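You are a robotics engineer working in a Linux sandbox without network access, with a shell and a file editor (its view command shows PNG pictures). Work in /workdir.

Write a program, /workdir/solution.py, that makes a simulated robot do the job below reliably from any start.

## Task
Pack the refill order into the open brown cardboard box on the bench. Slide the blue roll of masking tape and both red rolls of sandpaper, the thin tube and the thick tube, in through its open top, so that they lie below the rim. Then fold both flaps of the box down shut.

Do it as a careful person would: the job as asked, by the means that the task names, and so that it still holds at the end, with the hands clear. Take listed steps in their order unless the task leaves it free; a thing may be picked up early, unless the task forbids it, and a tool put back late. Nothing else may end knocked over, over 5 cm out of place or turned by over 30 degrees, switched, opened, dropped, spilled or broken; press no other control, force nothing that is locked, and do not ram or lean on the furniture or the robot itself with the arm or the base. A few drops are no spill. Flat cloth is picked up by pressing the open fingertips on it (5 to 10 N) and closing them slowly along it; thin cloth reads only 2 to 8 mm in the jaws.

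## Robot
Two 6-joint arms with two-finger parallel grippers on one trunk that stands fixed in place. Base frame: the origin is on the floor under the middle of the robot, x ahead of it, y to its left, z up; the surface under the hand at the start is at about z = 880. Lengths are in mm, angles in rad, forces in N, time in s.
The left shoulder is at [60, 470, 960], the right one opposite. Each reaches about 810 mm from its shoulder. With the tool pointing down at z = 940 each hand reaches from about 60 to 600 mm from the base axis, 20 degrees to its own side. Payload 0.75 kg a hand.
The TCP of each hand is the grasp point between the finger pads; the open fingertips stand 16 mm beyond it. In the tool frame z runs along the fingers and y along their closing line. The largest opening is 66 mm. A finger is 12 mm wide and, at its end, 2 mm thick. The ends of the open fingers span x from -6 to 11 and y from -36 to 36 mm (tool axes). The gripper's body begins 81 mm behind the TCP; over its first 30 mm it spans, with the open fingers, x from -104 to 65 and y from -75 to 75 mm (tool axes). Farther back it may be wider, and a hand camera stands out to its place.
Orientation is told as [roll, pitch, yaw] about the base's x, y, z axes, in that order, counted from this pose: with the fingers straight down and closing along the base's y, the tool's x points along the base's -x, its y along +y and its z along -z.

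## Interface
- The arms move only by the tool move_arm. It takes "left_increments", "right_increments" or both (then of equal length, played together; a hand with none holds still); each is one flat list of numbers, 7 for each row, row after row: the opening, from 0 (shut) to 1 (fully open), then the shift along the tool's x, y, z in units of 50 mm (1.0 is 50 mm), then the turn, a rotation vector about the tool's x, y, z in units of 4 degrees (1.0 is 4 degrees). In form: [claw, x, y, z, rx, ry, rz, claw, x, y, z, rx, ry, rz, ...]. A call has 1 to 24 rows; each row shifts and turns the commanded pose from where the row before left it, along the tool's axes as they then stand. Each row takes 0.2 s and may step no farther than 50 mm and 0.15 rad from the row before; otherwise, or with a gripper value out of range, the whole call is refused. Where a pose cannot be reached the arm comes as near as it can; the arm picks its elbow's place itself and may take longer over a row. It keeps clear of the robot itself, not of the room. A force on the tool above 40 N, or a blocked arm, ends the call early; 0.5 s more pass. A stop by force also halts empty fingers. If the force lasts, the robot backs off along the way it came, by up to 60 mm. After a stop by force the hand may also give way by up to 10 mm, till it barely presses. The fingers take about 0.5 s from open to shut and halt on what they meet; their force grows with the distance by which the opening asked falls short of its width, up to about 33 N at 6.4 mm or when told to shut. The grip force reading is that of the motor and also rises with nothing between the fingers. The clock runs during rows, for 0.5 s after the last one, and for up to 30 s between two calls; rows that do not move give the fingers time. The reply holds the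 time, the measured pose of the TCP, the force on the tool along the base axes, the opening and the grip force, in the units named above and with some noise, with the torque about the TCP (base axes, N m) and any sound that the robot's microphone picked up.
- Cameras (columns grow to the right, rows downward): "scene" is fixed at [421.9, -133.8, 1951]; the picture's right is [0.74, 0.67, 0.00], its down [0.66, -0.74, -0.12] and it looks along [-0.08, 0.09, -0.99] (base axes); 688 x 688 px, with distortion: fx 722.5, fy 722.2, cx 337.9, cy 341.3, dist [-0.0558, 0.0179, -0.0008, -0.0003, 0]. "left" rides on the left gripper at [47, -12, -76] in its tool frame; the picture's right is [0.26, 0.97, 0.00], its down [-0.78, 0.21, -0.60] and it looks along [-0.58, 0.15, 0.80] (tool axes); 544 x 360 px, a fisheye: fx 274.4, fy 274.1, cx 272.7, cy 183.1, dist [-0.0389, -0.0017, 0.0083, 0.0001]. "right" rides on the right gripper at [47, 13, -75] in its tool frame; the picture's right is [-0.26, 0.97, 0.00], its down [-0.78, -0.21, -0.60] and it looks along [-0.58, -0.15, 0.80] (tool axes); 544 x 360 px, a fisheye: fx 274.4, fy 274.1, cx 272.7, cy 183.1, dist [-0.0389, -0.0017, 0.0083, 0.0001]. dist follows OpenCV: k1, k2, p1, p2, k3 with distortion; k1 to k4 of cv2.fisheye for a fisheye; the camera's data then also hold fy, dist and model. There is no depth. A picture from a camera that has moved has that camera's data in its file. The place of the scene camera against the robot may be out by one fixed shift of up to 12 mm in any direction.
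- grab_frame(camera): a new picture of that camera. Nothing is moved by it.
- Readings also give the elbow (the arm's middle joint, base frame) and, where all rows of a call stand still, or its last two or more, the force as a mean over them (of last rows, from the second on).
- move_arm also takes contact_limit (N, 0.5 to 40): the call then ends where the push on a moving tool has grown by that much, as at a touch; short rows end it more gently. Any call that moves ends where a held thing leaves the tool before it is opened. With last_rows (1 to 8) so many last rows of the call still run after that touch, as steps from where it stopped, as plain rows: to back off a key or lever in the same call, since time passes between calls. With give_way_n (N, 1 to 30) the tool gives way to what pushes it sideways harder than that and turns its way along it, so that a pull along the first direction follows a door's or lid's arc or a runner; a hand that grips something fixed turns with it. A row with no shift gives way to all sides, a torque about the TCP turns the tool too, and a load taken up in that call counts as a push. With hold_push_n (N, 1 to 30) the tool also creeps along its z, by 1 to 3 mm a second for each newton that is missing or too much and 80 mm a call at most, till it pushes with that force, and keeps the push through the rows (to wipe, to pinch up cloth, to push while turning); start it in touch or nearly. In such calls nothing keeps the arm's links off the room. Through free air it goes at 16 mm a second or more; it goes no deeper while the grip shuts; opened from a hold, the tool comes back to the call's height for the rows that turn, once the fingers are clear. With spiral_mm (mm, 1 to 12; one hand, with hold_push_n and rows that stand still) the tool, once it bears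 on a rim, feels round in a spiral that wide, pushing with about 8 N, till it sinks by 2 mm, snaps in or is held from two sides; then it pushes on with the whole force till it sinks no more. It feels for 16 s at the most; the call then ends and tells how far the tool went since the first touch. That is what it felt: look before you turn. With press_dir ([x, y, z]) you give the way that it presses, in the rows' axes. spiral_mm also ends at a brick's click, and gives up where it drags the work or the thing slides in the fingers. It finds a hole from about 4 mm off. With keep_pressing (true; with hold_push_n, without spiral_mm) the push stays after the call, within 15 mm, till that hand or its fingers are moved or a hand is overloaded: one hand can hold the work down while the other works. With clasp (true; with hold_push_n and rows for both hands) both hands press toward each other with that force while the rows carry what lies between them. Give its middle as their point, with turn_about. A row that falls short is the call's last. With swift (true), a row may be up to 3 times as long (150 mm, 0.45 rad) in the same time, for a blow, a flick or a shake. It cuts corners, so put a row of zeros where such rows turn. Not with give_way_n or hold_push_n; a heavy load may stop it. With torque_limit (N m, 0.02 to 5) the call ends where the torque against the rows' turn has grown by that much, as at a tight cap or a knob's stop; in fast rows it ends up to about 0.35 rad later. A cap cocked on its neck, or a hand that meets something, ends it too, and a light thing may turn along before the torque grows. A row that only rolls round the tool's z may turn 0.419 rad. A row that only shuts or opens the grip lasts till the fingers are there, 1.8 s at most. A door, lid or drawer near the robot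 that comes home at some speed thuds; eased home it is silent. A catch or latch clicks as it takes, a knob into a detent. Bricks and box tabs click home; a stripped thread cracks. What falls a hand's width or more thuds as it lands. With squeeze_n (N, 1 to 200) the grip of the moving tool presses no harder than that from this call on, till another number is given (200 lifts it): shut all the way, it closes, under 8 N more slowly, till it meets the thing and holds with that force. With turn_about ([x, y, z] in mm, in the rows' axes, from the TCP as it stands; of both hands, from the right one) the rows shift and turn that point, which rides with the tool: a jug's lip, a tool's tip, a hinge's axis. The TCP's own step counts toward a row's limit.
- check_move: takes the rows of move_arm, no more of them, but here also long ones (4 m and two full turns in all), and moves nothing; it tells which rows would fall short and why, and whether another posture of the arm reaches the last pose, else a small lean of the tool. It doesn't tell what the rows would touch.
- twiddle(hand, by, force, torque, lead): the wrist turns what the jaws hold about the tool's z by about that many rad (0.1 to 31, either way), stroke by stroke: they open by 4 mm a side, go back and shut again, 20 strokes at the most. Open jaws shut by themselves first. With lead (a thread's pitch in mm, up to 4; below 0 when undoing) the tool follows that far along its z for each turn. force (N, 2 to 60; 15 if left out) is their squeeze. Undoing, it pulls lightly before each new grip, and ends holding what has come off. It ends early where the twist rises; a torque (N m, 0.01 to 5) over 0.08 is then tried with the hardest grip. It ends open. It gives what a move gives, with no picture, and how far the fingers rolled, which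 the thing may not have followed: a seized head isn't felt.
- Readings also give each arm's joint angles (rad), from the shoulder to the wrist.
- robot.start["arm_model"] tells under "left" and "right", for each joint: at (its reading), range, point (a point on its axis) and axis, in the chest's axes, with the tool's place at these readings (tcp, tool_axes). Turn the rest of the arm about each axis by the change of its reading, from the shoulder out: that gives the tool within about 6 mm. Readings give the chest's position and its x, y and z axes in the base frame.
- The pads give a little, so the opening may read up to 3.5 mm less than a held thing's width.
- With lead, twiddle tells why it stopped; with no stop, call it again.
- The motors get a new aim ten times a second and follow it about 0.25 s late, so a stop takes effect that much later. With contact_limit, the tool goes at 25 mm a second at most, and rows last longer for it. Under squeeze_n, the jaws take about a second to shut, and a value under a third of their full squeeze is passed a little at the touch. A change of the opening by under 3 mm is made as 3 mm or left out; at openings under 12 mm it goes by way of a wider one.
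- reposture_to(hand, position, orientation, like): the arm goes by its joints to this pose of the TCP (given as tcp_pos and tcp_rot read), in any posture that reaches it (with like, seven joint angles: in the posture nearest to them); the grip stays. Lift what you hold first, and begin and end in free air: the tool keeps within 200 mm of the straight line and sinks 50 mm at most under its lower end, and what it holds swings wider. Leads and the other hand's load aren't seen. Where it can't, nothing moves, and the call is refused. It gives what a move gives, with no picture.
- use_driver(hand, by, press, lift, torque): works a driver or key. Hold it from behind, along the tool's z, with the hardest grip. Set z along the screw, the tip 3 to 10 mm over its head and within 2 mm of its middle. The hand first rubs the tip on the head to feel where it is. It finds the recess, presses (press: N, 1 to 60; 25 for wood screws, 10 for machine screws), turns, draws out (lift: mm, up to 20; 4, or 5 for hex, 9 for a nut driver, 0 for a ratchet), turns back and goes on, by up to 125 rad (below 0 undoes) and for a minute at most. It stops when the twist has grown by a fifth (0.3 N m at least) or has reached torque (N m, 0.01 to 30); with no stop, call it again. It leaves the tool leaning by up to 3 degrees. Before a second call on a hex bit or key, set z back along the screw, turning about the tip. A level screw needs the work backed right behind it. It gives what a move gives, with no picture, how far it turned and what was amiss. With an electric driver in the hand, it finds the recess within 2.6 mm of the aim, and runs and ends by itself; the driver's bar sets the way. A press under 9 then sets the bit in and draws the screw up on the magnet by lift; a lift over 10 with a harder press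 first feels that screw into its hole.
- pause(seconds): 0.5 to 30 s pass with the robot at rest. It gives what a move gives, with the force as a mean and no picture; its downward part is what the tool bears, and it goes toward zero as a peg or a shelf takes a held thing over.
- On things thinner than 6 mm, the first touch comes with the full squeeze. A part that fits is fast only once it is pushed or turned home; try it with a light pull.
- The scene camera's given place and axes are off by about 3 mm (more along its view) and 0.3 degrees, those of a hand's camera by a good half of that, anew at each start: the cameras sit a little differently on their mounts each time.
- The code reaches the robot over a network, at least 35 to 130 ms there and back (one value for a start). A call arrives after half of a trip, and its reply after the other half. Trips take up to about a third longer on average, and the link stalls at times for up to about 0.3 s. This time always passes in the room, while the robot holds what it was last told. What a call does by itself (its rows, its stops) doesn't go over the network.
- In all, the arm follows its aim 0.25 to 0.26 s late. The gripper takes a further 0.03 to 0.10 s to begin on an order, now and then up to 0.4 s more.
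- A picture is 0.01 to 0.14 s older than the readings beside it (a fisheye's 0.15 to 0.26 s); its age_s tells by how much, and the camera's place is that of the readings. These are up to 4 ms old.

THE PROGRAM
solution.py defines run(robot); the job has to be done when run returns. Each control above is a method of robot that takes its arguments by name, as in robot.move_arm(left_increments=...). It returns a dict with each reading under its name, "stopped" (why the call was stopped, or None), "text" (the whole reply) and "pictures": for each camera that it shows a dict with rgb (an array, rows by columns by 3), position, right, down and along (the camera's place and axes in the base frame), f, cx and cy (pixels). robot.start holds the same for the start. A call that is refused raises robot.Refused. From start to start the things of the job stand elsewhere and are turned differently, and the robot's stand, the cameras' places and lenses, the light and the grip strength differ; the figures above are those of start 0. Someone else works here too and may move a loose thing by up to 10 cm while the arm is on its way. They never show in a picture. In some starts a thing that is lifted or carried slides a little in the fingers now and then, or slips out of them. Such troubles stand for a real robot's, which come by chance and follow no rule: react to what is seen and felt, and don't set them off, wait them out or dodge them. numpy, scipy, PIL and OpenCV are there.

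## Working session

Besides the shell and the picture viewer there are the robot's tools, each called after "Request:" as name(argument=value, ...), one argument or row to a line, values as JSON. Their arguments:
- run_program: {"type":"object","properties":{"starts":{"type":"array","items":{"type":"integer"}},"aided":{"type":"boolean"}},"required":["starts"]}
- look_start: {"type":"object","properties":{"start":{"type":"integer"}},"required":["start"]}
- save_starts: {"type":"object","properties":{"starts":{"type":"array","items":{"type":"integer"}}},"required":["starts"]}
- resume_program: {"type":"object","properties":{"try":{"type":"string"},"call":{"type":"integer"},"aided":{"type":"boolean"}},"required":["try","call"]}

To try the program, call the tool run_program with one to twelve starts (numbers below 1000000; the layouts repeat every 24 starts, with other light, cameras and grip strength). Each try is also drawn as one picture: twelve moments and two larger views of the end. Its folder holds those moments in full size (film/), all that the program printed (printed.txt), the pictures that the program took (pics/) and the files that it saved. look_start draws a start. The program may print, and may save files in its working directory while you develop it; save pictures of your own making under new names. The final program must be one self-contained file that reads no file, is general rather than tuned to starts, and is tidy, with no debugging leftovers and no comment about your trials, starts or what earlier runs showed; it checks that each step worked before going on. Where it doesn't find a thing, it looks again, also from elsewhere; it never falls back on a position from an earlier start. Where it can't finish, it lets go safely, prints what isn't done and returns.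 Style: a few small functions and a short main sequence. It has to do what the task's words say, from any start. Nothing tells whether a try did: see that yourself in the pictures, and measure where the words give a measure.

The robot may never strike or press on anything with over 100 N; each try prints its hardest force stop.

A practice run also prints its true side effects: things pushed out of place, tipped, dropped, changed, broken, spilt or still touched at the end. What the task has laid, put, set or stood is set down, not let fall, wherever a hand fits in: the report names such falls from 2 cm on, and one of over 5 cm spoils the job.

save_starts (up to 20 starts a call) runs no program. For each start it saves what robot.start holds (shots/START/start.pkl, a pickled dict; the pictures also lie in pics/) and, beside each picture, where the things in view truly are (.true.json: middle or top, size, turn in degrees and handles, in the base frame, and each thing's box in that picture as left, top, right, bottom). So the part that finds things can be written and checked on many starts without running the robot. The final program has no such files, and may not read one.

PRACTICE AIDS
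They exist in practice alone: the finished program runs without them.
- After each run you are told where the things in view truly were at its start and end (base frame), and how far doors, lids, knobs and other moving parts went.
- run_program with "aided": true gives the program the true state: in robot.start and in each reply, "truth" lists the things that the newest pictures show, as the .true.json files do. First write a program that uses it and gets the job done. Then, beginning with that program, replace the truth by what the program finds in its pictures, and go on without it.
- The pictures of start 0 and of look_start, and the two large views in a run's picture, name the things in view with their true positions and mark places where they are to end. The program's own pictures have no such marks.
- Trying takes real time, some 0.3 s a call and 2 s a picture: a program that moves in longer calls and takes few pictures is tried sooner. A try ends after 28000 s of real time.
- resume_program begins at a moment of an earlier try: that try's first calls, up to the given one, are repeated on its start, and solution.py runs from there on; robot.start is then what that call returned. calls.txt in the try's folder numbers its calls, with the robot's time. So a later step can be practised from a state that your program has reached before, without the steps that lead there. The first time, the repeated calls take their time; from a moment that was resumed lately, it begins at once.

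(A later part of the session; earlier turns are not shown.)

```bash
cd /workdir; cat src/2_vision.py
```

```text
# ------------------------------------------------------------------ pictures

DIRECTIONS = 18
FAIR_SHARE = 0.33


class View:
    """A picture, its camera's pose and the colour maps that the fits work on."""

    def __init__(self, picture, correction=np.eye(4)):
        self.picture = picture
        axes = np.array([picture['right'], picture['down'], picture['along']]).T
        self.pose = shift(*picture['position'])
        self.pose[:3, :3] = Rotation.from_matrix(axes).as_matrix()
        self.pose = correction @ self.pose
        smooth = cv2.GaussianBlur(picture['rgb'].astype(np.float32), (0, 0), 1.0)
        self.logs = np.log(smooth + 10)
        red, green, blue = np.moveaxis(self.logs, -1, 0)
        self.yellow = green - blue
        self.maps = {'red': np.clip((red - green - 0.8 * self.yellow - 0.03) / 0.3, 0, 1),
                     'blue': np.clip((blue - red + 0.25) / 0.7, 0, 1)}
        self.warm = cv2.GaussianBlur(red - blue, (0, 0), 1.0)
        self.robot = (np.abs(self.warm) < 0.22) & (smooth.max(-1) < 105)

    @property
    def eye(self):
        return origin(self.pose)

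    def pixels(self, points):
        x, y, z = np.moveaxis(carry(inverse(self.pose), points), -1, 0)
        k = self.picture['dist']
        if self.picture['model'] == 'fisheye':
            off = np.hypot(x, y) + 1e-9
            angle = np.arctan2(off, z)
            scale = angle * np.polyval([k[3], k[2], k[1], k[0], 1], angle ** 2) / off
            u, v = x * scale, y * scale
        else:
            x, y = x / z, y / z
            off = x * x + y * y
            scale = np.polyval([k[4], k[1], k[0], 1], off)
            u = x * scale + 2 * k[2] * x * y + k[3] * (off + 2 * x * x)
            v = y * scale + 2 * k[3] * x * y + k[2] * (off + 2 * y * y)
        return np.stack([self.picture['f'] * u + self.picture['cx'], self.picture['fy'] * v + self.picture['cy']], -1)

    def blank(self, thing, pose):
        """Leave the thing's silhouette, with a margin, out of all further fits."""
        wider = replace(thing, radius=thing.radius + 4, height=thing.height + 8)
        corners = np.round(self.pixels(outline(wider, pose[None], self.eye))).astype(np.int32)
        mask = cv2.fillPoly(np.zeros(self.robot.shape, np.uint8), corners, 1) > 0
        self.robot |= mask
        self.maps[thing.colour][mask] = 0

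    @cached_property
    def clear(self):
        solid = cv2.morphologyEx(self.robot.astype(np.float32), cv2.MORPH_OPEN, np.ones((5, 5)))
        return 1 - cv2.dilate(solid, np.ones((7, 7)))

    def less_wood(self, values):
        """A map less its usual value on the bench's wood."""
        bench = self.pixels(np.mgrid[330:800:6, -450:450:6, BENCH:BENCH + 1].reshape(3, -1).T)
        return values - np.median(sample(values, bench)[sample(self.warm, bench) > 0.35])

    def bench_front(self):
        """The x from which on a thing may stand on the bench, where the floor shows in the things' colours."""
        grid = np.moveaxis(np.mgrid[250:400:4, -750:750:6, BENCH:BENCH + 1][..., 0], 0, -1)
        coloured, warm = (sample(image, self.pixels(grid)) for image in (np.maximum(*self.maps.values()), self.warm))
        return grid[np.argmax(np.cumsum(np.where(coloured > 0.5, 1, -1 * (warm > 0.35)).sum(1))), 0, X] + 30

    @cached_property
    def cardboard(self):
        """From 1 where the colour is a little redder than the bench's wood to -1 where it is not."""
        red, green, _ = np.moveaxis(self.logs, -1, 0)
        hue = self.less_wood(cv2.GaussianBlur(red - 0.95 * green - 0.45 * self.yellow, (0, 0), 1.0))
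        telling = self.clear * (hue < 0.17) * (self.maps['blue'] < 0.5)
        return np.clip((hue - 0.027) / 0.015, -1, 1) * telling

    @cached_property
    def edge_distances(self):
        """For each of some directions, how far every pixel is from a sharp edge that runs that way."""
        red, green, _ = np.moveaxis(self.logs, -1, 0)
        hue = cv2.GaussianBlur(red - green - 0.8 * self.yellow, (0, 0), 1.0)
        layers = np.dstack([self.logs, 5 * hue * np.clip(green - 3.8, 0, 1)])
        gx, gy = cv2.Sobel(layers, -1, 1, 0) / 8, cv2.Sobel(layers, -1, 0, 1) / 8
        tensor = cv2.GaussianBlur(np.dstack([(gx * gx - gy * gy).mean(-1), (2 * gx * gy).mean(-1)]), (0, 0), 0.6)
        strength, angle = np.sqrt(length(tensor)), np.arctan2(tensor[..., 1], tensor[..., 0]) / 2
        shading = (gx * cv2.GaussianBlur(gx, (0, 0), 4.0) + gy * cv2.GaussianBlur(gy, (0, 0), 4.0)).mean(-1)
        grid = np.moveaxis(np.indices(angle.shape)[::-1], 0, -1)
        normal = np.dstack([np.cos(angle), np.sin(angle)])
        crest = np.maximum(sample(strength, grid + normal), sample(strength, grid - normal))
        edge = (strength >= crest) & (strength ** 2 - np.abs(shading) > 0.011 * strength) & (self.clear > 0)
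        maps = []
        for direction in np.arange(DIRECTIONS) * np.pi / DIRECTIONS:
            chosen = (edge & (np.abs(np.cos(angle - direction)) > 0.975)).astype(np.uint8)
            _, labels, stats, _ = cv2.connectedComponentsWithStats(chosen)
            chosen[stats[labels, cv2.CC_STAT_AREA] < 7] = 0
            maps.append(np.pad(cv2.distanceTransform(1 - chosen, cv2.DIST_L2, 5), 1, constant_values=99))
        return np.minimum(maps, 99)

    def edge_distance(self, pixels, normals):
        maps = self.edge_distances
        direction = np.round(np.arctan2(normals[..., 1], normals[..., 0]) / np.pi * DIRECTIONS) % DIRECTIONS
        u, v = np.clip(pixels[..., 0] + 1, 0, maps.shape[2] - 1), np.clip(pixels[..., 1] + 1, 0, maps.shape[1] - 1)
        return sample(maps.reshape(-1, maps.shape[2]), np.stack([u, v + direction * maps.shape[1]], -1))


def sample(image, pixels):
    """The image's values at pixels of any shape; zero outside it."""
    flat = pixels.reshape(-1, 2).astype(np.float32)
    grid = np.pad(flat, ((0, -len(flat) % 1000), (0, 0))).reshape(-1, 1000, 2)
    values = cv2.remap(image, grid, None, cv2.INTER_LINEAR)
    return values.reshape((-1,) + image.shape[2:])[:len(flat)].reshape(pixels.shape[:-1] + image.shape[2:])


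def across(vectors):
    return np.stack([-vectors[..., 1], vectors[..., 0]], -1) / (length(vectors)[..., None] + 1e-9)


# ------------------------------------------------------------------ finding the box

def edge_points(edges, spacing=8.0):
    """Points along the edges, and for each the step to the next."""
    spans = edges[:, 1] - edges[:, 0]
    counts = np.ceil(length(spans) / spacing).astype(int)
    steps = np.repeat(spans / counts[:, None], counts, 0)
    places = np.concatenate([np.arange(count) + 0.5 for count in counts])
    return np.repeat(edges[:, 0], counts, 0) + places[:, None] * steps, steps


def seen_edge_points(view, box, edges):
    """The edge points that the box does not hide, with their normals and weights in the picture."""
    points, steps = edge_points(edges)
    seen = ~box.hides(points + 4 * (view.eye - points) / length(view.eye - points)[:, None], view.eye)
    points, steps = points[seen], steps[seen]
    along = view.pixels(points + steps / 2) - view.pixels(points - steps / 2)
    return points, across(along), np.minimum(length(along) / 8, 1.5)


def closeness(distance, tolerance):
    return 1 / (1 + (distance / tolerance) ** 2)


def fit_box(view, box, edges, motion, covariance):
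    """The parameters for which motion(parameters) lays the box's edges on those of the picture.

    Also returns the information that the picture holds on them and the share of edges matched.
    """
    points, normals, weights = seen_edge_points(view, box, edges)
    prior, size = inverse(covariance), len(covariance)

    def pixels(parameters):
        return view.pixels(carry(motion(parameters), points))

    def score(parameters, progress):
        near = closeness(view.edge_distance(pixels(parameters), normals), 6 * 0.25 ** progress)
        return near @ weights - 0.4 * np.sum(parameters @ prior * parameters, 1)

    best = search(score, RNG.multivariate_normal(np.zeros(size), covariance, 3000), rounds=10, elite=30)
    for _ in range(8):
        now = pixels(best)
        slopes = np.sum((pixels(best + 1e-3 * np.eye(size)) - now) * normals, -1).T / 1e-3
        behind, here, ahead = (view.edge_distance(now + side * normals, normals) for side in (-1, 0, 1))
        miss = np.maximum(here, 1) * (behind - ahead) / 2
        trust = weights * closeness(here, 1.5) ** 2 / 4
        information = slopes.T * trust @ slopes
        best = best + np.linalg.solve(information + prior, slopes.T @ (trust * miss) - prior @ best)
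    in_view = weights * sample(view.clear, now)
    return best, information, in_view @ closeness(here, 2.0) / (in_view.sum() + 10)


def flap_support(view, box, flap, taken):
    """How well the flap's outline lies on edges other than those taken, with none across its face."""
    lines = np.array([[[x, -HALF_Y + 10, 0], [x, HALF_Y - 10, 0]] for x in np.linspace(10, FLAP - 8, 12)])
    points, normals, weights = seen_edge_points(view, box, box.flap_edges(flap))
    pixels = view.pixels(points)
    weights = weights * sample(view.clear, pixels) * (taken.query(pixels)[0] > 4)
    support = weights @ (closeness(view.edge_distance(pixels, normals), 1.5) - 0.3)
    points, normals, weights = seen_edge_points(view, box, carry(box.pose @ box.hinge(flap), lines))
    face = view.pixels(points)
    weights = weights * (taken.query(face)[0] > 5) * (KDTree(pixels).query(face)[0] > 6)
    return support - 0.3 * weights @ (view.edge_distance(face, normals) < 1.5)


def fit_flaps(views, box):
    """The box with the flap angles that suit these views, of which the first is the scene camera's."""
    for flap in (FRONT, BACK):
        others = edge_points(np.concatenate([box.body_edges()[1::3], box.flap_edges(1 - flap)[1:2]]), 2.0)[0]
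        taken = [KDTree(view.pixels(others)) for view in views]
        tried = [box] + [box.with_flap(flap, angle) for angle in np.radians(np.arange(0, 171, 2.5))]
        support = cover(views[0], box.pose + np.zeros((len(tried), 1, 1)), np.array([b.flaps for b in tried])) / 20
        support[0] += 2 * len(views)
        support += [sum(flap_support(view, b, flap, tree) for view, tree in zip(views, taken)) for b in tried]
        box = tried[np.argmax(support)]
    return box


def slid(box, change):
    return box.pose @ shift(change[..., 0], change[..., 1]) @ turn(Z, change[..., 2])


def settle_box(view, box, edges, spread=(6.0, 6.0, 0.04)):
    """The box slid along the bench to where the picture shows it, and the share of edges matched."""
    change, _, share = fit_box(view, box, edges, lambda c: slid(box, c) @ inverse(box.pose), np.diag(spread) ** 2)
    return replace(box, pose=slid(box, change)), share


def cover(view, poses, flaps):
    """For many poses and flap angles, the area of cardboard in the box's silhouette less that of others."""
    corners = np.array([[1, 1, 0], [1, -1, 0], [-1, -1, 0], [-1, 1, 0]]) * [HALF_X, HALF_Y, 0]
    flap = corners * [FLAP / HALF_X / 2, 1, 0] + [FLAP / 2, 0, 0]
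    parts = [carry(poses, np.vstack([corners, corners + [0, 0, RIM]]))]
    parts += [carry(poses @ hinge(f, flaps[:, f]), flap) for f in (FRONT, BACK)]
    parts = [np.round(view.pixels(part) * 8).astype(np.int32) for part in parts]
    areas = []
    for outlines in zip(*parts):
        low, high = np.clip(np.percentile(np.vstack(outlines), [0, 100], 0) // 8 + [[0], [2]], 0, None).astype(int)
        window = view.cardboard[low[1]:high[1], low[0]:high[0]]
        mask = np.zeros(window.shape, np.uint8)
        for points in outlines:
            cv2.fillConvexPoly(mask, cv2.convexHull(points - np.int32(8 * low)), 1, shift=3)
        areas.append(np.sum(window * mask))
    return np.array(areas)


def rim_candidates(view, count=6):
    """Poses on the bench at which the picture shows a rectangle like the rim round cardboard."""
    points, steps = edge_points(Box(np.eye(4), (0.0, 0.0)).body_edges()[1:12:3], 20.0)
    spots = np.mgrid[330:780:5, -350:350:5, BENCH:BENCH + 1].reshape(3, -1).T
    filled = sample(cv2.blur(view.cardboard, (81, 81)), view.pixels(spots + [0, 0, RIM]))
    spots = spots[np.argsort(-filled)[:1000]]
    poses = (shift(*spots.T)[:, None] @ turn(Z, np.radians(np.arange(-90, 90, 3)))).reshape(-1, 4, 4)
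    pixels = view.pixels(carry(poses, points))
    normals = across(view.pixels(carry(poses, points + steps)) - pixels)
    inside = sample(view.cardboard, view.pixels(carry(poses, points * [0.93, 0.93, 1])))
    support = np.mean(closeness(view.edge_distance(pixels, normals), 3.0) + inside / 2, 1)
    chosen = []
    for pose in poses[np.argsort(-support)[:500]]:
        if len(chosen) < count and all(length(origin(pose) - origin(other)) > 8 for other in chosen):
            chosen.append(pose)
    return chosen


def find_box(view):
    """The box that fits the scene picture best, and the share of its edges matched."""
    fits = []
    for pose in rim_candidates(view):
        box = Box(pose, (np.pi / 2, np.pi / 2))
        box, _ = settle_box(view, box, box.body_edges()[1::3], (2.0, 2.0, 0.02))
        box = fit_flaps([view], box)
        box, share = settle_box(view, box, box.edges(), (2.0, 2.0, 0.02))
        fits.append((cover(view, box.pose[None], np.array([box.flaps]))[0] / 20 + 300 * share, box, share))
    _, box, share = max(fits, key=lambda fit: fit[0])
    return fit_flaps([view], box), share


def track_box(view, box):
    """The box about where it was, unless the scene picture shows it clearly better elsewhere."""
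    box, share = settle_box(view, box, box.edges(), (2.0, 2.0, 0.01))
    for spread in ((12.0, 12.0, 0.06), (45.0, 45.0, 0.12)):
        other, other_share = settle_box(view, box, box.edges(), spread)
        if other_share > share + 0.05:
            return track_box(view, other)
    return box, share


# ------------------------------------------------------------------ finding the things

def outline(thing, poses, eye, count=24):
    """Points round the silhouettes of the thing at many poses, as seen from the eye."""
    x, y, z = np.moveaxis(carry(inverse(poses), eye[None]), -1, 0)
    toward, tangent = np.arctan2(y, x), np.arccos(np.minimum(thing.radius / (np.hypot(x, y) + 1e-9), 1))
    part = np.arange(count) / count
    angles, levels = [], []
    for end in (1, -1):
        sweep = np.where(end * z > thing.height / 2, 2 * (tangent - np.pi), 2 * tangent)
        angles += [toward + end * (sweep * part - tangent), toward + end * tangent + 0 * part]
        levels += [end + 0 * part, end * (1 - 2 * part)]
    angles, levels = np.concatenate(angles, -1), np.concatenate(levels) * thing.height / 2
    ring = thing.radius * np.cos(angles), thing.radius * np.sin(angles), levels + 0 * angles
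    return carry(poses, np.stack(ring, -1))


def outline_match(view, box, thing, poses, reach):
    """For each pose, the shares of its outline that part the thing's colour from others, and in view."""
    points = outline(thing, poses, view.eye)
    corners, middles = view.pixels(points[:, ::2]), view.pixels(points[:, 1::2])
    sides = np.roll(corners, -1, 1) - corners
    inward = across(sides)
    inward *= np.sign(np.sum(inward * (middles.mean(1, keepdims=True) - middles), (1, 2)))[:, None, None]
    weights = length(sides) / length(sides).sum(1, keepdims=True) * ~box.hides(points[:, 1::2], view.eye)
    colour = view.maps[thing.colour]
    in_view = np.maximum(colour > 0.5, ~view.robot).astype(np.float32)
    layers = np.dstack([colour, in_view])
    matched = visible = 0
    for pixels in (reach, 2 * reach):
        inner, outer = sample(layers, middles + pixels * inward), sample(layers, middles - pixels * inward)
        known = weights * inner[..., 1] * outer[..., 1] / 2
        matched, visible = matched + np.sum(known * (inner - outer)[..., 0], 1), visible + known.sum(1)
    return matched, visible


def refit_thing(view, box, thing, pose, frame, spread):
    """The thing's pose in a close view, within some spreads along and about a frame's axes; None if not there."""
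    def posed(steps):
        return frame @ nudge(steps * spread) @ inverse(frame) @ pose

    def score(steps, progress):
        matched, visible = outline_match(view, box, thing, posed(steps), 14 * 0.09 ** progress)
        return matched / (visible + 0.15) - 0.03 * np.log1p(np.sum(steps ** 2, 1) / 7)

    rough = search(score, RNG.standard_t(3, (4000, 6)), rounds=14, elite=30)
    _, best = minimise(lambda steps: -score(steps, 0.85), rough, np.full(6, 0.3), (-6, 6), 25, 60)
    matched, visible = outline_match(view, box, thing, posed(best[None]), 2.0)
    return posed(best) if matched[0] > max(0.45 * visible[0], 0.12) else None


def spot_thing(view, box, thing, lying, front):
    """The best fit of the thing at rest on the bench or in the box, and the share of its outline matched."""
    def score(places, progress):
        matched, visible = outline_match(view, box, thing, thing.resting(*places.T, lying), 3 * 0.4 ** progress)
        return matched - 0.25 * visible - (places[:, X] < front)

    grid = np.mgrid[front:850:4, -750:750:4].reshape(2, -1).T
    spots = grid[sample(view.maps[thing.colour], view.pixels(origin(thing.resting(*grid.T, 0.0, lying)))) > 0.8]
    if len(spots) < 5:
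        return None, 0
    spread = thing.radius if thing.is_ring else 5.0
    places = np.column_stack([RNG.choice(spots, 4000) + RNG.uniform(-spread, spread, (4000, 2)), RNG.uniform(0, np.pi, 4000)])
    pose = thing.resting(*search(score, places, rounds=12, elite=20), lying)
    return pose, outline_match(view, box, thing, pose[None], 2.0)[0][0]


def find_things(views, box, things, front, least):
    """The poses of the things of which one view shows at least this share; what all views bear out best goes first."""
    fits = []
    for thing, view, lying in product(things, views, (False, True)):
        pose, share = spot_thing(view, box, thing, lying, front)
        if share >= least:
            matched, visible = np.sum([outline_match(other, box, thing, pose[None], 4.0) for other in views], (0, 2))
            fits.append((matched - 0.4 * visible, thing, pose))
    support, thing, pose = max(fits, key=lambda fit: fit[0], default=(0, None, None))
    if support <= 0:
        return {}
    for view in views:
        view.blank(thing, pose)
    return {thing: pose} | find_things(views, box, [other for other in things if other is not thing], front, least)


class Clutter:
    """Whatever is grey in the scene picture, taken to be as high as its outline and its size allow."""
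    CORNER, CELL, COUNTS, TALLEST = np.array([330.0, -800.0, BENCH]), 8.0, (72, 200, 32), 165.0

    def __init__(self, view, robot_balls):
        grey = np.uint8((view.less_wood(view.yellow) < -0.14) & (view.maps['red'] < 0.5) & (view.maps['blue'] < 0.7))
        for *centre, radius in robot_balls:
            size = (radius + 20) * view.picture['f'] / length(centre - view.eye)
            cv2.circle(grey, view.pixels(np.array([centre]))[0].astype(int).tolist(), int(size), 0, -1)
        grey = cv2.morphologyEx(cv2.medianBlur(grey, 5), cv2.MORPH_OPEN, np.ones((7, 7)))
        cells = self.CORNER + self.CELL * np.moveaxis(np.indices(self.COUNTS), 0, -1)
        solid = sample(grey, np.clip(view.pixels(cells), 0, len(grey) - 1)) > 0
        solid = np.logical_and.accumulate(solid, axis=Z)
        girth = ndimage.maximum_filter(ndimage.distance_transform_edt(np.pad(solid[..., 0], 1))[1:-1, 1:-1], 21)
        solid &= cells[..., Z] - BENCH < np.minimum(2 * self.CELL * girth, self.TALLEST)[..., None]
        solid[..., 0] |= ~solid.any()
        self.distances = self.CELL * (ndimage.distance_transform_edt(~solid) - ndimage.distance_transform_edt(solid))

    def distance(self, points):
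        place = (points - self.CORNER) / self.CELL
        inside = np.clip(place, 0, np.array(self.COUNTS) - 1)
        nearest = np.moveaxis(np.round(inside).astype(int), -1, 0)
        return self.distances[tuple(nearest)] + self.CELL * length(place - inside)
```

```bash
cd /workdir; cat src/4_plan.py; cat dev/debug.py; cat dev/inject.py; cat dev/sub.py; cat dev/lg.sh; cat dev/sum.py
```

```text
# ------------------------------------------------------------------ planning

STANDOFFS = (110.0, 55.0)
PLAY = 12.0
BRUSH = 8.0
RELEASE_HEIGHT = 5.0
TIP_HEIGHT = 3.0
FOLD_RADIUS = 68.0
SPARE_BEND = np.array([0, 0, 0.1, 0, 0, 0])


def hazard(clearance):
    """Near 0 for a wide clearance, 1 at a touch."""
    return np.exp(np.minimum(-clearance / 7, 2)) + np.maximum(-clearance - 14, 0)


@dataclass
class Scene:
    """What is known to be on the bench: the box, the clutter and the poses of the things not held."""
    box: Box
    clutter: Clutter
    places: dict

    def clearance(self, balls):
        """The least distance of the spheres from anything but the bench; packed things may be brushed."""
        points = balls[..., :3]
        distances = [self.box.distance(points), self.clutter.distance(points)]
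        distances += [thing.distance(pose, points) + BRUSH * self.is_packed(thing) for thing, pose in self.places.items()]
        return np.min(np.minimum.reduce(distances) - balls[..., 3], -1)

    def is_packed(self, thing):
        if thing not in self.places:
            return False
        pose = inverse(self.box.pose) @ self.places[thing]
        x, y, z = origin(pose)
        return abs(x) < HALF_X and abs(y) < HALF_Y and z + thing.extent(pose, np.eye(3)[Z]) < RIM

    def places_with(self, box):
        """The things' poses once the box, with what is packed, has gone over to the pose of this one."""
        motion = box.pose @ inverse(self.box.pose)
        return {thing: motion @ pose if self.is_packed(thing) else pose for thing, pose in self.places.items()}

    def without(self, thing):
        return replace(self, places={other: pose for other, pose in self.places.items() if other is not thing})

    def clearances(self, arm, joints, gap, load=None, grasp=None):
        """Those of the fingers, of the rest of the arm and of the load, along the first axis."""
        fingers, body = arm.balls(joints, gap)
        found = [self.clearance(fingers), np.minimum(self.clearance(body), np.min(body[..., Z] - body[..., 3], -1) - BENCH)]
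        if load:
            found.append(self.clearance(moved(arm.chain(joints)[1] @ inverse(grasp), load.balls())))
        return np.array(found)

    def risk(self, *posture):
        return hazard(self.clearances(*posture)).sum(0)


def grasp_pose(thing, tilt, along):
    """The tool in the thing's axes: on a ring's wall from above, or across a tube, off its middle."""
    tip = FINGERTIP * np.cos(tilt) + 7 * np.abs(np.sin(tilt))
    if thing.is_ring:
        wall = shift(thing.radius - thing.width / 2, 0, tip + TIP_HEIGHT - thing.height / 2)
        return wall @ tool_axes(np.copysign(np.pi / 2, along), tilt)
    return shift(-np.maximum(tip + TIP_HEIGHT - thing.radius, 4), 0, along) @ turn(Y, np.pi / 2 - tilt)


def dip(tool, gap, floor):
    """How far the fingertips reach below a floor."""
    tips = np.array([[x, y * (gap / 2 + 2), FINGERTIP] for x in (-6, 9) for y in (-1, 1)])
    return np.maximum(floor - carry(tool, tips)[..., Z].min(-1), 0)


def pick_options(scene, arm, thing, grasps, spins=24):
    """The poses that look like the thing's own, and what each of the grasps costs with each of them."""
    place = scene.places[thing]
    sweep = 0.5 if is_lying(place) and not thing.is_ring else np.pi
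    sources = place @ turn(Z, np.linspace(-sweep, sweep, spins, endpoint=False))[:, None] @ turn(X, [0, np.pi])
    sources = sources.reshape(-1, 4, 4)
    tools = sources @ grasps[..., None, :, :]
    approach = np.array([arm.solve(tools @ shift(z=-back)) for back in (0, 25, *STANDOFFS)])
    costs = 5 + 30 * (strain(approach).max(0) + np.maximum(tools[..., Z, Z], 0))
    able = costs < 8
    approach, grasps = approach[:, able], np.broadcast_to(grasps[..., None, :, :], tools.shape)[able]
    lifted = approach[0] + LIFT * np.array([0.07, 0.16, 0.25])[:, None, None]
    risks = np.vstack([scene.risk(arm, approach, thing.opening),
                       scene.without(thing).risk(arm, lifted, thing.width, thing, grasps)])
    costs[able] += risks.max(0) + 0.2 * risks.mean(0) + 0.1 * dip(tools[able], thing.opening, BENCH + 2) - 5
    return sources, costs


class Transfer:
    """An arm's ways to bring a thing into the box.

    A way has six numbers: x, y, yaw and roll of the thing on the box's floor, and the grasp's tilt and place.
    """
    LIMITS = np.array([70, 95, 4.0, 0.6, 0.9, 42])
    SPREAD = np.array([8, 8, 0.25, 0.15, 0.12, 12])

    def __init__(self, scene, arm, thing):
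        self.scene, self.arm, self.thing = scene.without(thing), arm, thing
        self.pick_costs = np.zeros((11, 4))
        if arm.load is not thing:
            tilt, along = np.mgrid[-1:1:11j, -1:1:4j] * self.LIMITS[4:, None, None]
            self.pick_costs = np.minimum(pick_options(scene, arm, thing, grasp_pose(thing, tilt, along))[1].min(-1), 5)
            self.pick_costs += 0.08 * tilt ** 2 + 0.05 * (along / 42) ** 2 * (not thing.is_ring)

    def poses(self, ways):
        """The thing's pose when it and the fingertips are just above the floor, and the grasp."""
        x, y, yaw, roll, tilt, along = np.moveaxis(ways, -1, 0)
        lying = not self.thing.is_ring
        flat = self.scene.box.pose @ self.thing.resting(x, y, yaw, lying, WALL) @ turn(Z, roll * lying)
        grasp = self.arm.grasp if self.arm.load is self.thing else grasp_pose(self.thing, tilt, along)
        return shift(z=RELEASE_HEIGHT + dip(flat @ grasp, self.thing.width + PLAY, BENCH + WALL)) @ flat, grasp

    def rough_cost(self, ways):
        target, grasp = self.poses(ways)
        cells = (ways[:, 4:] / self.LIMITS[4:] + 1) / 2 * (np.array(self.pick_costs.shape) - 1)
        return 30 * strain(self.arm.solve(target @ grasp)) + ndimage.map_coordinates(self.pick_costs, cells.T, order=1)

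    def cost(self, ways):
        target, grasp = self.poses(ways)
        joints, gap = self.arm.solve(target @ grasp), self.thing.width + PLAY
        risks = self.scene.risk(self.arm, joints + LIFT * np.array([0, 0.06, 0.13, 0.22])[:, None, None], gap, self.thing, grasp)
        fall = target[..., Z, 3] - self.thing.extent(target, np.eye(3)[Z]) - BENCH - WALL - RELEASE_HEIGHT
        return self.rough_cost(ways) + risks.max(0) + 0.2 * risks.mean(0) + 0.005 * fall ** 2

    def crowding(self, ways, earlier, earlier_ways):
        """The risk that the thing or the fingers meet the thing of an earlier transfer."""
        target, grasp = self.poses(ways)
        balls = np.concatenate([moved(target, self.thing.balls()),
                                moved(target @ grasp, finger_balls(self.thing.width + PLAY))], -2)
        gaps = earlier.thing.distance(earlier.poses(earlier_ways)[0], balls[..., :3]) - balls[..., 3]
        return hazard(gaps.min(-1) + BRUSH)

    def fair_ways(self, count):
        ways = RNG.uniform(-self.LIMITS, self.LIMITS, (40000, 6))
        ways = ways[np.argsort(np.maximum(self.rough_cost(ways), 1), kind='stable')[:3000]]
        return ways[np.argsort(self.cost(ways))[:count]]


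def layout_cost(transfers, ways):
    """The cost of doing the transfers in turn, given an array of ways for each."""
    alone = sum(transfer.cost(way.reshape(-1, 6)).reshape(way.shape[:-1]) for transfer, way in zip(transfers, ways))
    return alone + sum(transfers[j].crowding(ways[j], transfers[i], ways[i]) for i, j in combinations(range(len(ways)), 2))


def plan_layout(transfers, known, fresh):
    """A way for each transfer, such that all leave room for each other; tried from the known and from fresh ways."""
    starts = [[known[t.thing] for t in transfers]] if all(t.thing in known for t in transfers) else []
    if fresh or not starts:
        fair = [transfer.fair_ways(60) for transfer in transfers]
        costs = layout_cost(transfers, [ways[index] for ways, index in zip(fair, np.ix_(*[range(60)] * len(fair)))])
        for _ in range(max(fresh, 1)):
            choice = np.unravel_index(np.argmin(costs), costs.shape)
            starts.append([ways[index] for ways, index in zip(fair, choice)])
            costs = costs + sum(np.ix_(*[0.5 * (length(ways[:, :2] - way[:2]) < 25) for ways, way in zip(fair, starts[-1])]))

    def cost(parameters):
        return layout_cost(transfers, np.split(parameters, len(transfers), 1))

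    spread, limits = np.tile([Transfer.SPREAD, Transfer.LIMITS], len(transfers))
    tries = [minimise(cost, np.concatenate(start), spread, (-limits, limits), 30) for start in starts]
    _, best = minimise(cost, min(tries, key=lambda result: result[0])[1], spread / 3, (-limits, limits))
    return {transfer.thing: way for transfer, way in zip(transfers, np.split(best, len(transfers)))}


def fold_pose(box, flap, ways, angle, share=0.0):
    """The tool with its tips at the flap's outer face, with the flap at the angle, or a share of the entry off it.

    A way has six numbers: the place along the hinge, the entry's distance from the flap, and the tool's
    azimuth, roll and first and last tilt.
    """
    along, entry, azimuth, roll, first, last = np.moveaxis(ways, -1, 0)
    tip = origin(box.pose @ hinge(flap, angle) @ shift(FOLD_RADIUS, along, 1.5 + share * entry))
    tilt = last + (first - last) * angle / max(box.flaps[flap], np.pi / 2)
    return shift(*np.moveaxis(tip, -1, 0)) @ tool_axes(azimuth, tilt, roll) @ shift(z=-FINGERTIP)


def plan_fold(scene, arm, flap):
    """The cost of the best way for the arm to fold the flap shut, and that way."""
    box = scene.box

    def cost(ways):
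        entry = arm.solve(fold_pose(box, flap, ways, box.flaps[flap], 1.0))
        risks = list(scene.risk(arm, entry + LIFT * np.array([0, 0.05, 0.1])[:, None, None], 0))
        strains = [strain(entry)]
        for angle in np.linspace(box.flaps[flap], 0, 6):
            joints = arm.solve(fold_pose(box, flap, ways, angle))
            fingers, body = replace(scene, box=box.with_flap(flap, angle)).clearances(arm, joints, 0)
            risks.append(hazard(body - 10) - np.minimum(fingers, 0) * (0.01 if angle else 0.1))
            strains.append(strain(joints - SPARE_BEND))
        awkward = hazard(HALF_Y - 15 - np.abs(ways[:, 0])) + 0.03 * np.sum(ways[:, 3:] ** 2, 1) + ways[:, 1] / 400
        return np.max(risks, 0) + np.mean(risks, 0) + 30 * np.max(strains, 0) + awkward

    bounds = [-100, 30, -np.pi, -1.6, 0, 0], [100, 70, np.pi, 1.6, 1.5, 1.0]
    ways = RNG.uniform(*bounds, (3000, 6))
    tries = [minimise(cost, way, [15, 8, 0.2, 0.3, 0.15, 0.15], bounds, 25, 40) for way in ways[np.argsort(cost(ways))[:3]]]
    return min(tries, key=lambda result: result[0])


def plan_path(scene, arm, goal):
    """Joints to go through: up by the shoulder as far as it takes, across, and down to the goal."""
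    lifts = np.array(np.meshgrid(*[[0, 0.08, 0.16, 0.26, 0.4, 0.55]] * 2)).reshape(2, -1, 1)
    up, over = arm.joints + LIFT * lifts[0], goal + LIFT * lifts[1]
    crossing = up + (over - up) * np.linspace(0, 1, 25)[:, None, None]
    clearance = np.minimum(scene.clearances(arm, crossing, arm.gap, arm.load, arm.grasp).min(0),
                           arm.chain(crossing)[1][..., Z, 3] - FINGERTIP - BENCH - THICK.height).min(0)
    best = np.argmin(np.exp(-clearance / 15) + 0.15 * lifts.sum((0, 2)) + strain(up) + strain(over))
    return np.array([up[best], over[best], goal])


def viewpoint(scene, arm, target, swing, roll):
    """Joints from which the hand's camera looks at the target as steeply as it can, from above the flaps."""
    x, y, _ = target - origin(arm.shoulder)
    tilt, back = np.mgrid[0.35:1.0:14j, 240:340:6j].reshape(2, -1)
    tools = shift(*target) @ tool_axes(np.arctan2(y, x) - swing * arm.side, tilt, -roll * arm.side) @ shift(50, 0, -back)
    joints = arm.solve(tools)
    clearance = np.minimum(scene.clearances(arm, joints, arm.gap, arm.load, arm.grasp).min(0),
                           tools[:, Z, 3] - FINGERTIP - BENCH - RIM - FLAP)
    return joints[np.argmin(30 * strain(joints - SPARE_BEND) + hazard(clearance - 25) + tilt + back / 400)]




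# ---- development hooks
import pickle, time, traceback, os
np.set_printoptions(suppress=True, linewidth=220, precision=1)
LOG = open('log.txt', 'w'); DUMP = []; STATE = {'n': 0, 'truth': {}, 'time': 0, 'job': None}
def log(*a): print('%6.1f' % STATE['time'], *a, file=LOG, flush=True)
def say(p): return None if p is None else f'{origin(p)} axis {np.round(p[:3, 2] * 100)}'
class Spy:
    def __init__(s, r): s.r = r; s.start = r.start; s.Refused = r.Refused
    def __getattr__(s, name):
        def call(**k):
            r = getattr(s.r, name)(**k)
            STATE['time'] = r.get('time', STATE['time'])
            extra = [l for l in r['text'].split('\n') if l and not l.startswith(('left', 'right', 'chest', 'time', 'stops so'))]
            if name != 'grab_frame' and extra: log('  text', name, ' | '.join(extra)[:110])
            if name == 'grab_frame':
                STATE['n'] += 1
                for t in r.get('truth') or []:
                    n = t['name']
                    if n == 'sanding sleeve': n = ['thin', 'thick'][int(t['size'][0]) // 33]
                    if n in ('thin', 'thick', 'masking tape', 'packing box') or 'flap' in n:
                        v = t['now'] if 'flap' in n else (t['centre'], t['yaw'], t['tilt'])
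                        if STATE['truth'].get(n) != v: log('  TRUE', n, v)
                        STATE['truth'][n] = v
            return r
        return call
def wrap(owner, name, after):
    f = owner[name] if isinstance(owner, dict) else getattr(owner, name)
    def g(*a, **k):
        t0 = time.process_time(); r = f(*a, **k); after(r, time.process_time() - t0, *a, **k); return r
    owner.__setitem__(name, g) if isinstance(owner, dict) else setattr(owner, name, g)
def before(owner, name):
    f = getattr(owner, name)
    def g(s, *a, **k):
        log('==', name, *[getattr(x, 'name', x if np.ndim(x) == 0 else '') for x in a]); STATE['job'] = s; return f(s, *a, **k)
    setattr(owner, name, g)
for n in ('survey', 'pack', 'line_up', 'set_down', 'fold'): before(Job, n)
def new_view(r, dt, v, *a):
    v.n = STATE['n']; v.canvas = np.ascontiguousarray(v.picture['rgb'][..., ::-1]).copy(); os.makedirs('o', exist_ok=True); save(v)
def save(v): cv2.imwrite(f'o/{v.n:02d}.jpg', v.canvas)
def draw_box(v, box):
    for p in v.pixels(seen_edge_points(v, box, box.edges())[0]):
        if np.abs(p).max() < 2000: cv2.circle(v.canvas, (int(round(p[0])), int(round(p[1]))), 1, (0, 255, 0), -1)
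    save(v)
def draw_thing(v, thing, pose, colour=(0, 255, 255)):
    if pose is not None: cv2.polylines(v.canvas, np.round(v.pixels(outline(thing, pose[None], v.eye))).astype(np.int32), True, colour)
    save(v)
wrap(View, '__init__', new_view)
def went(r, dt, a, goals, pace=0):
    q = np.atleast_2d(goals)[-1]
    log('  go', a.name[0], origin(a.pose).round(), 'err', origin(a.pose) - origin(a.chain(q)[1]), 'dq', np.degrees(a.joints - q), 'lag', np.degrees(a.reading - a.command), 'F', a.reply[a.name + '_ft_force'], 'gap', a.gap, 'el %.2f' % a.joints[2])
wrap(Arm, 'go', went)
wrap(Arm, 'grip', lambda r, dt, a, o, **k: log('  grip', a.name[0], o, a.gap, a.reply[a.name + '_grip_force']))
def calibrated(r, dt, a, v, box):
    log('  cal', a.name[0], f'pic {v.n} share {r:.2f}', np.degrees(a.errors[:6]), a.errors[6:], 'left over', origin(v.pose) - origin(a.correction(a.errors) @ shift(*v.picture['position']))); draw_box(v, box)
wrap(Arm, 'calibrate', calibrated)
G = globals()
def boxed(r, dt, v, *a): log('  box', f'pic {v.n}', origin(r[0].pose), '%.1f' % np.degrees(np.arctan2(*r[0].pose[1::-1, 0])), np.degrees(r[0].flaps), '%.2f %.1fs' % (r[1], dt)); draw_box(v, r[0])
wrap(G, 'find_box', boxed); wrap(G, 'track_box', boxed)
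def flapped(r, dt, views, box):
    if len(views) > 1: log('  flaps', np.degrees(box.flaps), '->', np.degrees(r.flaps), len(views), '%.1fs' % dt); DUMP.append(('flaps', [(v.picture, v.pose) for v in views], box.pose, box.flaps, dict(STATE['truth'])))
wrap(G, 'fit_flaps', flapped)
def fitted(r, dt, v, box, thing, *a): STATE.setdefault('fits', []).append((v.n, thing.name[4:9], round(float(r[1]), 2)))
wrap(G, 'spot_thing', fitted)
_om = outline_match
def outline_match(view, box, thing, poses, reach):
    r = _om(view, box, thing, poses, reach)
    if len(poses) == 1: STATE['fit'] = (poses[0], r[0][0], r[1][0])
    return r
def refitted(r, dt, v, box, thing, pose, frame, spread):
    f = STATE['fit']; s = step_between(frame, f[0] @ inverse(pose) @ frame)
    log('  refit', f'pic {v.n}', thing.name[4:9], say(f[0]), 'by', s[:3], np.degrees(s[3:]), 'matched %.2f of %.2f' % f[1:], 'OK' if r is not None else 'NONE')
    draw_thing(v, thing, pose, (255, 0, 255)); draw_thing(v, thing, f[0]); DUMP.append(('refit', v.picture, v.pose, box.pose, box.flaps, THINGS.index(thing), pose, frame, spread)); STATE['fits'] = []
wrap(G, 'refit_thing', refitted)
def found(r, dt, views, box, things, front, least):
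    best = {}
    for n, t, m in STATE.get('fits', []): best[t, n] = max(m, best.get((t, n), 0))
    for t in things[:]:
        if STATE.get('depth', 0) == 0: log('  found', t.name[4:9], front, least, say(r.get(t)), [best.get((t.name[4:9], v.n)) for v in views], '%.1fs' % dt)
    for v in views:
        for t, p in r.items(): draw_thing(v, t, p)
_ft = find_things
def find_things(*a):
    STATE['depth'] = STATE.get('depth', 0) + 1; t0 = time.process_time()
    try: r = _ft(*a)
    finally: STATE['depth'] -= 1
    found(r, time.process_time() - t0, *a); return r
def planned(r, dt, transfers, known, fresh):
    tr = transfers[0]; sc, a, th = tr.scene, tr.arm, tr.thing; w = r[th]; target, g = tr.poses(w); q = a.solve(target @ g)
    c = np.min([replace(sc, places={}).clearances(a, q + LIFT * l, th.width + PLAY, th, g) for l in np.linspace(0, .25, 12)], 0)
    c2 = replace(sc, box=Box(shift(z=-500), (0., 0.))).clearances(a, q, th.width + PLAY, th, g).min()
    log('  plan', th.name[4:9], a.name[0], '%.2f' % layout_cost(transfers, [r[t.thing][None] for t in transfers])[0], 'at', w[:2], np.degrees(w[2:5]), w[5].round(), 'walls', c.round(), 'things %.0f' % c2, 'strain %.2f' % strain(q), 'pickcost %.2f' % tr.rough_cost(w[None])[0], '%.1fs' % dt)
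wrap(G, 'plan_layout', planned)
wrap(G, 'plan_fold', lambda r, dt, sc, a, f: log('  foldplan', a.name[0], '%.2f' % r[0], r[1][:2], np.degrees(r[1][2:])))
_run, _print = run, print
def print(*a, **k):
    _print(*a, **k)
    if 'file' not in k: log('PRINT', *a)
def run(robot):
    try: _run(Spy(robot))
    except Exception: log(traceback.format_exc()); raise
    finally: log('cpu', time.process_time()); pickle.dump(DUMP, open('dump.pkl', 'wb'))

# ---- fault injection
_travel = Job.travel
def travel(self, arm, joints):
    if 'R' not in STATE:
        STATE['R'] = R = np.random.default_rng(int(self.robot.start['pictures']['scene']['rgb'].sum()) % 100000)
        STATE['drops'] = [t for t in THINGS if R.random() < 0.6] or [TAPE]
    if arm.load in STATE['drops']:
        STATE['drops'].remove(arm.load); R = STATE['R']
        up, over, goal = plan_path(self.scene, arm, joints); f = R.uniform(0.8, 1)
        arm.go([up, up + (over - up) * f] if f > 0 else arm.joints + (up - arm.joints) * (1 + f / .3))
        log('  INJECT drop', arm.load.name, origin(arm.load_pose)); arm.grip(66)
    return _travel(self, arm, joints)
Job.travel = travel
def sub(p, old, new):
    s=open(p).read(); assert s.count(old)==1,(p,old,s.count(old)); open(p,'w').write(s.replace(old,new))
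def cut(p, a, b, new):
    s=open(p).read(); i=s.index(a); j=s.index(b,i) if b else len(s); open(p,'w').write(s[:i]+new+s[j:])
g='src/1_geometry.py'; v='src/2_vision.py'; a='src/3_arm.py'; p='src/4_plan.py'; j='src/5_job.py'; d='dev/debug.py'
#!/bin/bash
# short log
grep -v "  go [lr]\|  cal \|== survey\|  grip" /workdir/runs/$1/log.txt | cut -c1-${2:-190}
import sys,re
for d in sys.argv[1:]:
    L=open(d+'/log.txt').read().split('\n')
    ev=[l[:6].strip()+' '+l[13:].replace('Setback: ','')[:60] for l in L if 'PRINT' in l]
    box=[re.search(r'\[(.*?)\], (\S+),',l) for l in L if 'TRUE packing box (' in l]
    fl=[l[26:].replace(' flap','') for l in L if 'TRUE packing box' in l and 'flap' in l]
    last={}
    for l in L:
        m=re.search(r'TRUE (thin|thick|masking tape) \(\[(.*?)\], \S+ (\d+)',l)
        if m: last[m[1][:5]]=m[2].replace('.0','')+' t'+m[3]
    print(d[5:],'thuds',sum('thud' in l for l in L),'stops',sum('text' in l and 'stopped' in l for l in L),'box',[b[1].replace('.0','')[:-5]+' '+b[2] for b in box],fl[2:])
    print('    ',last,ev)
```

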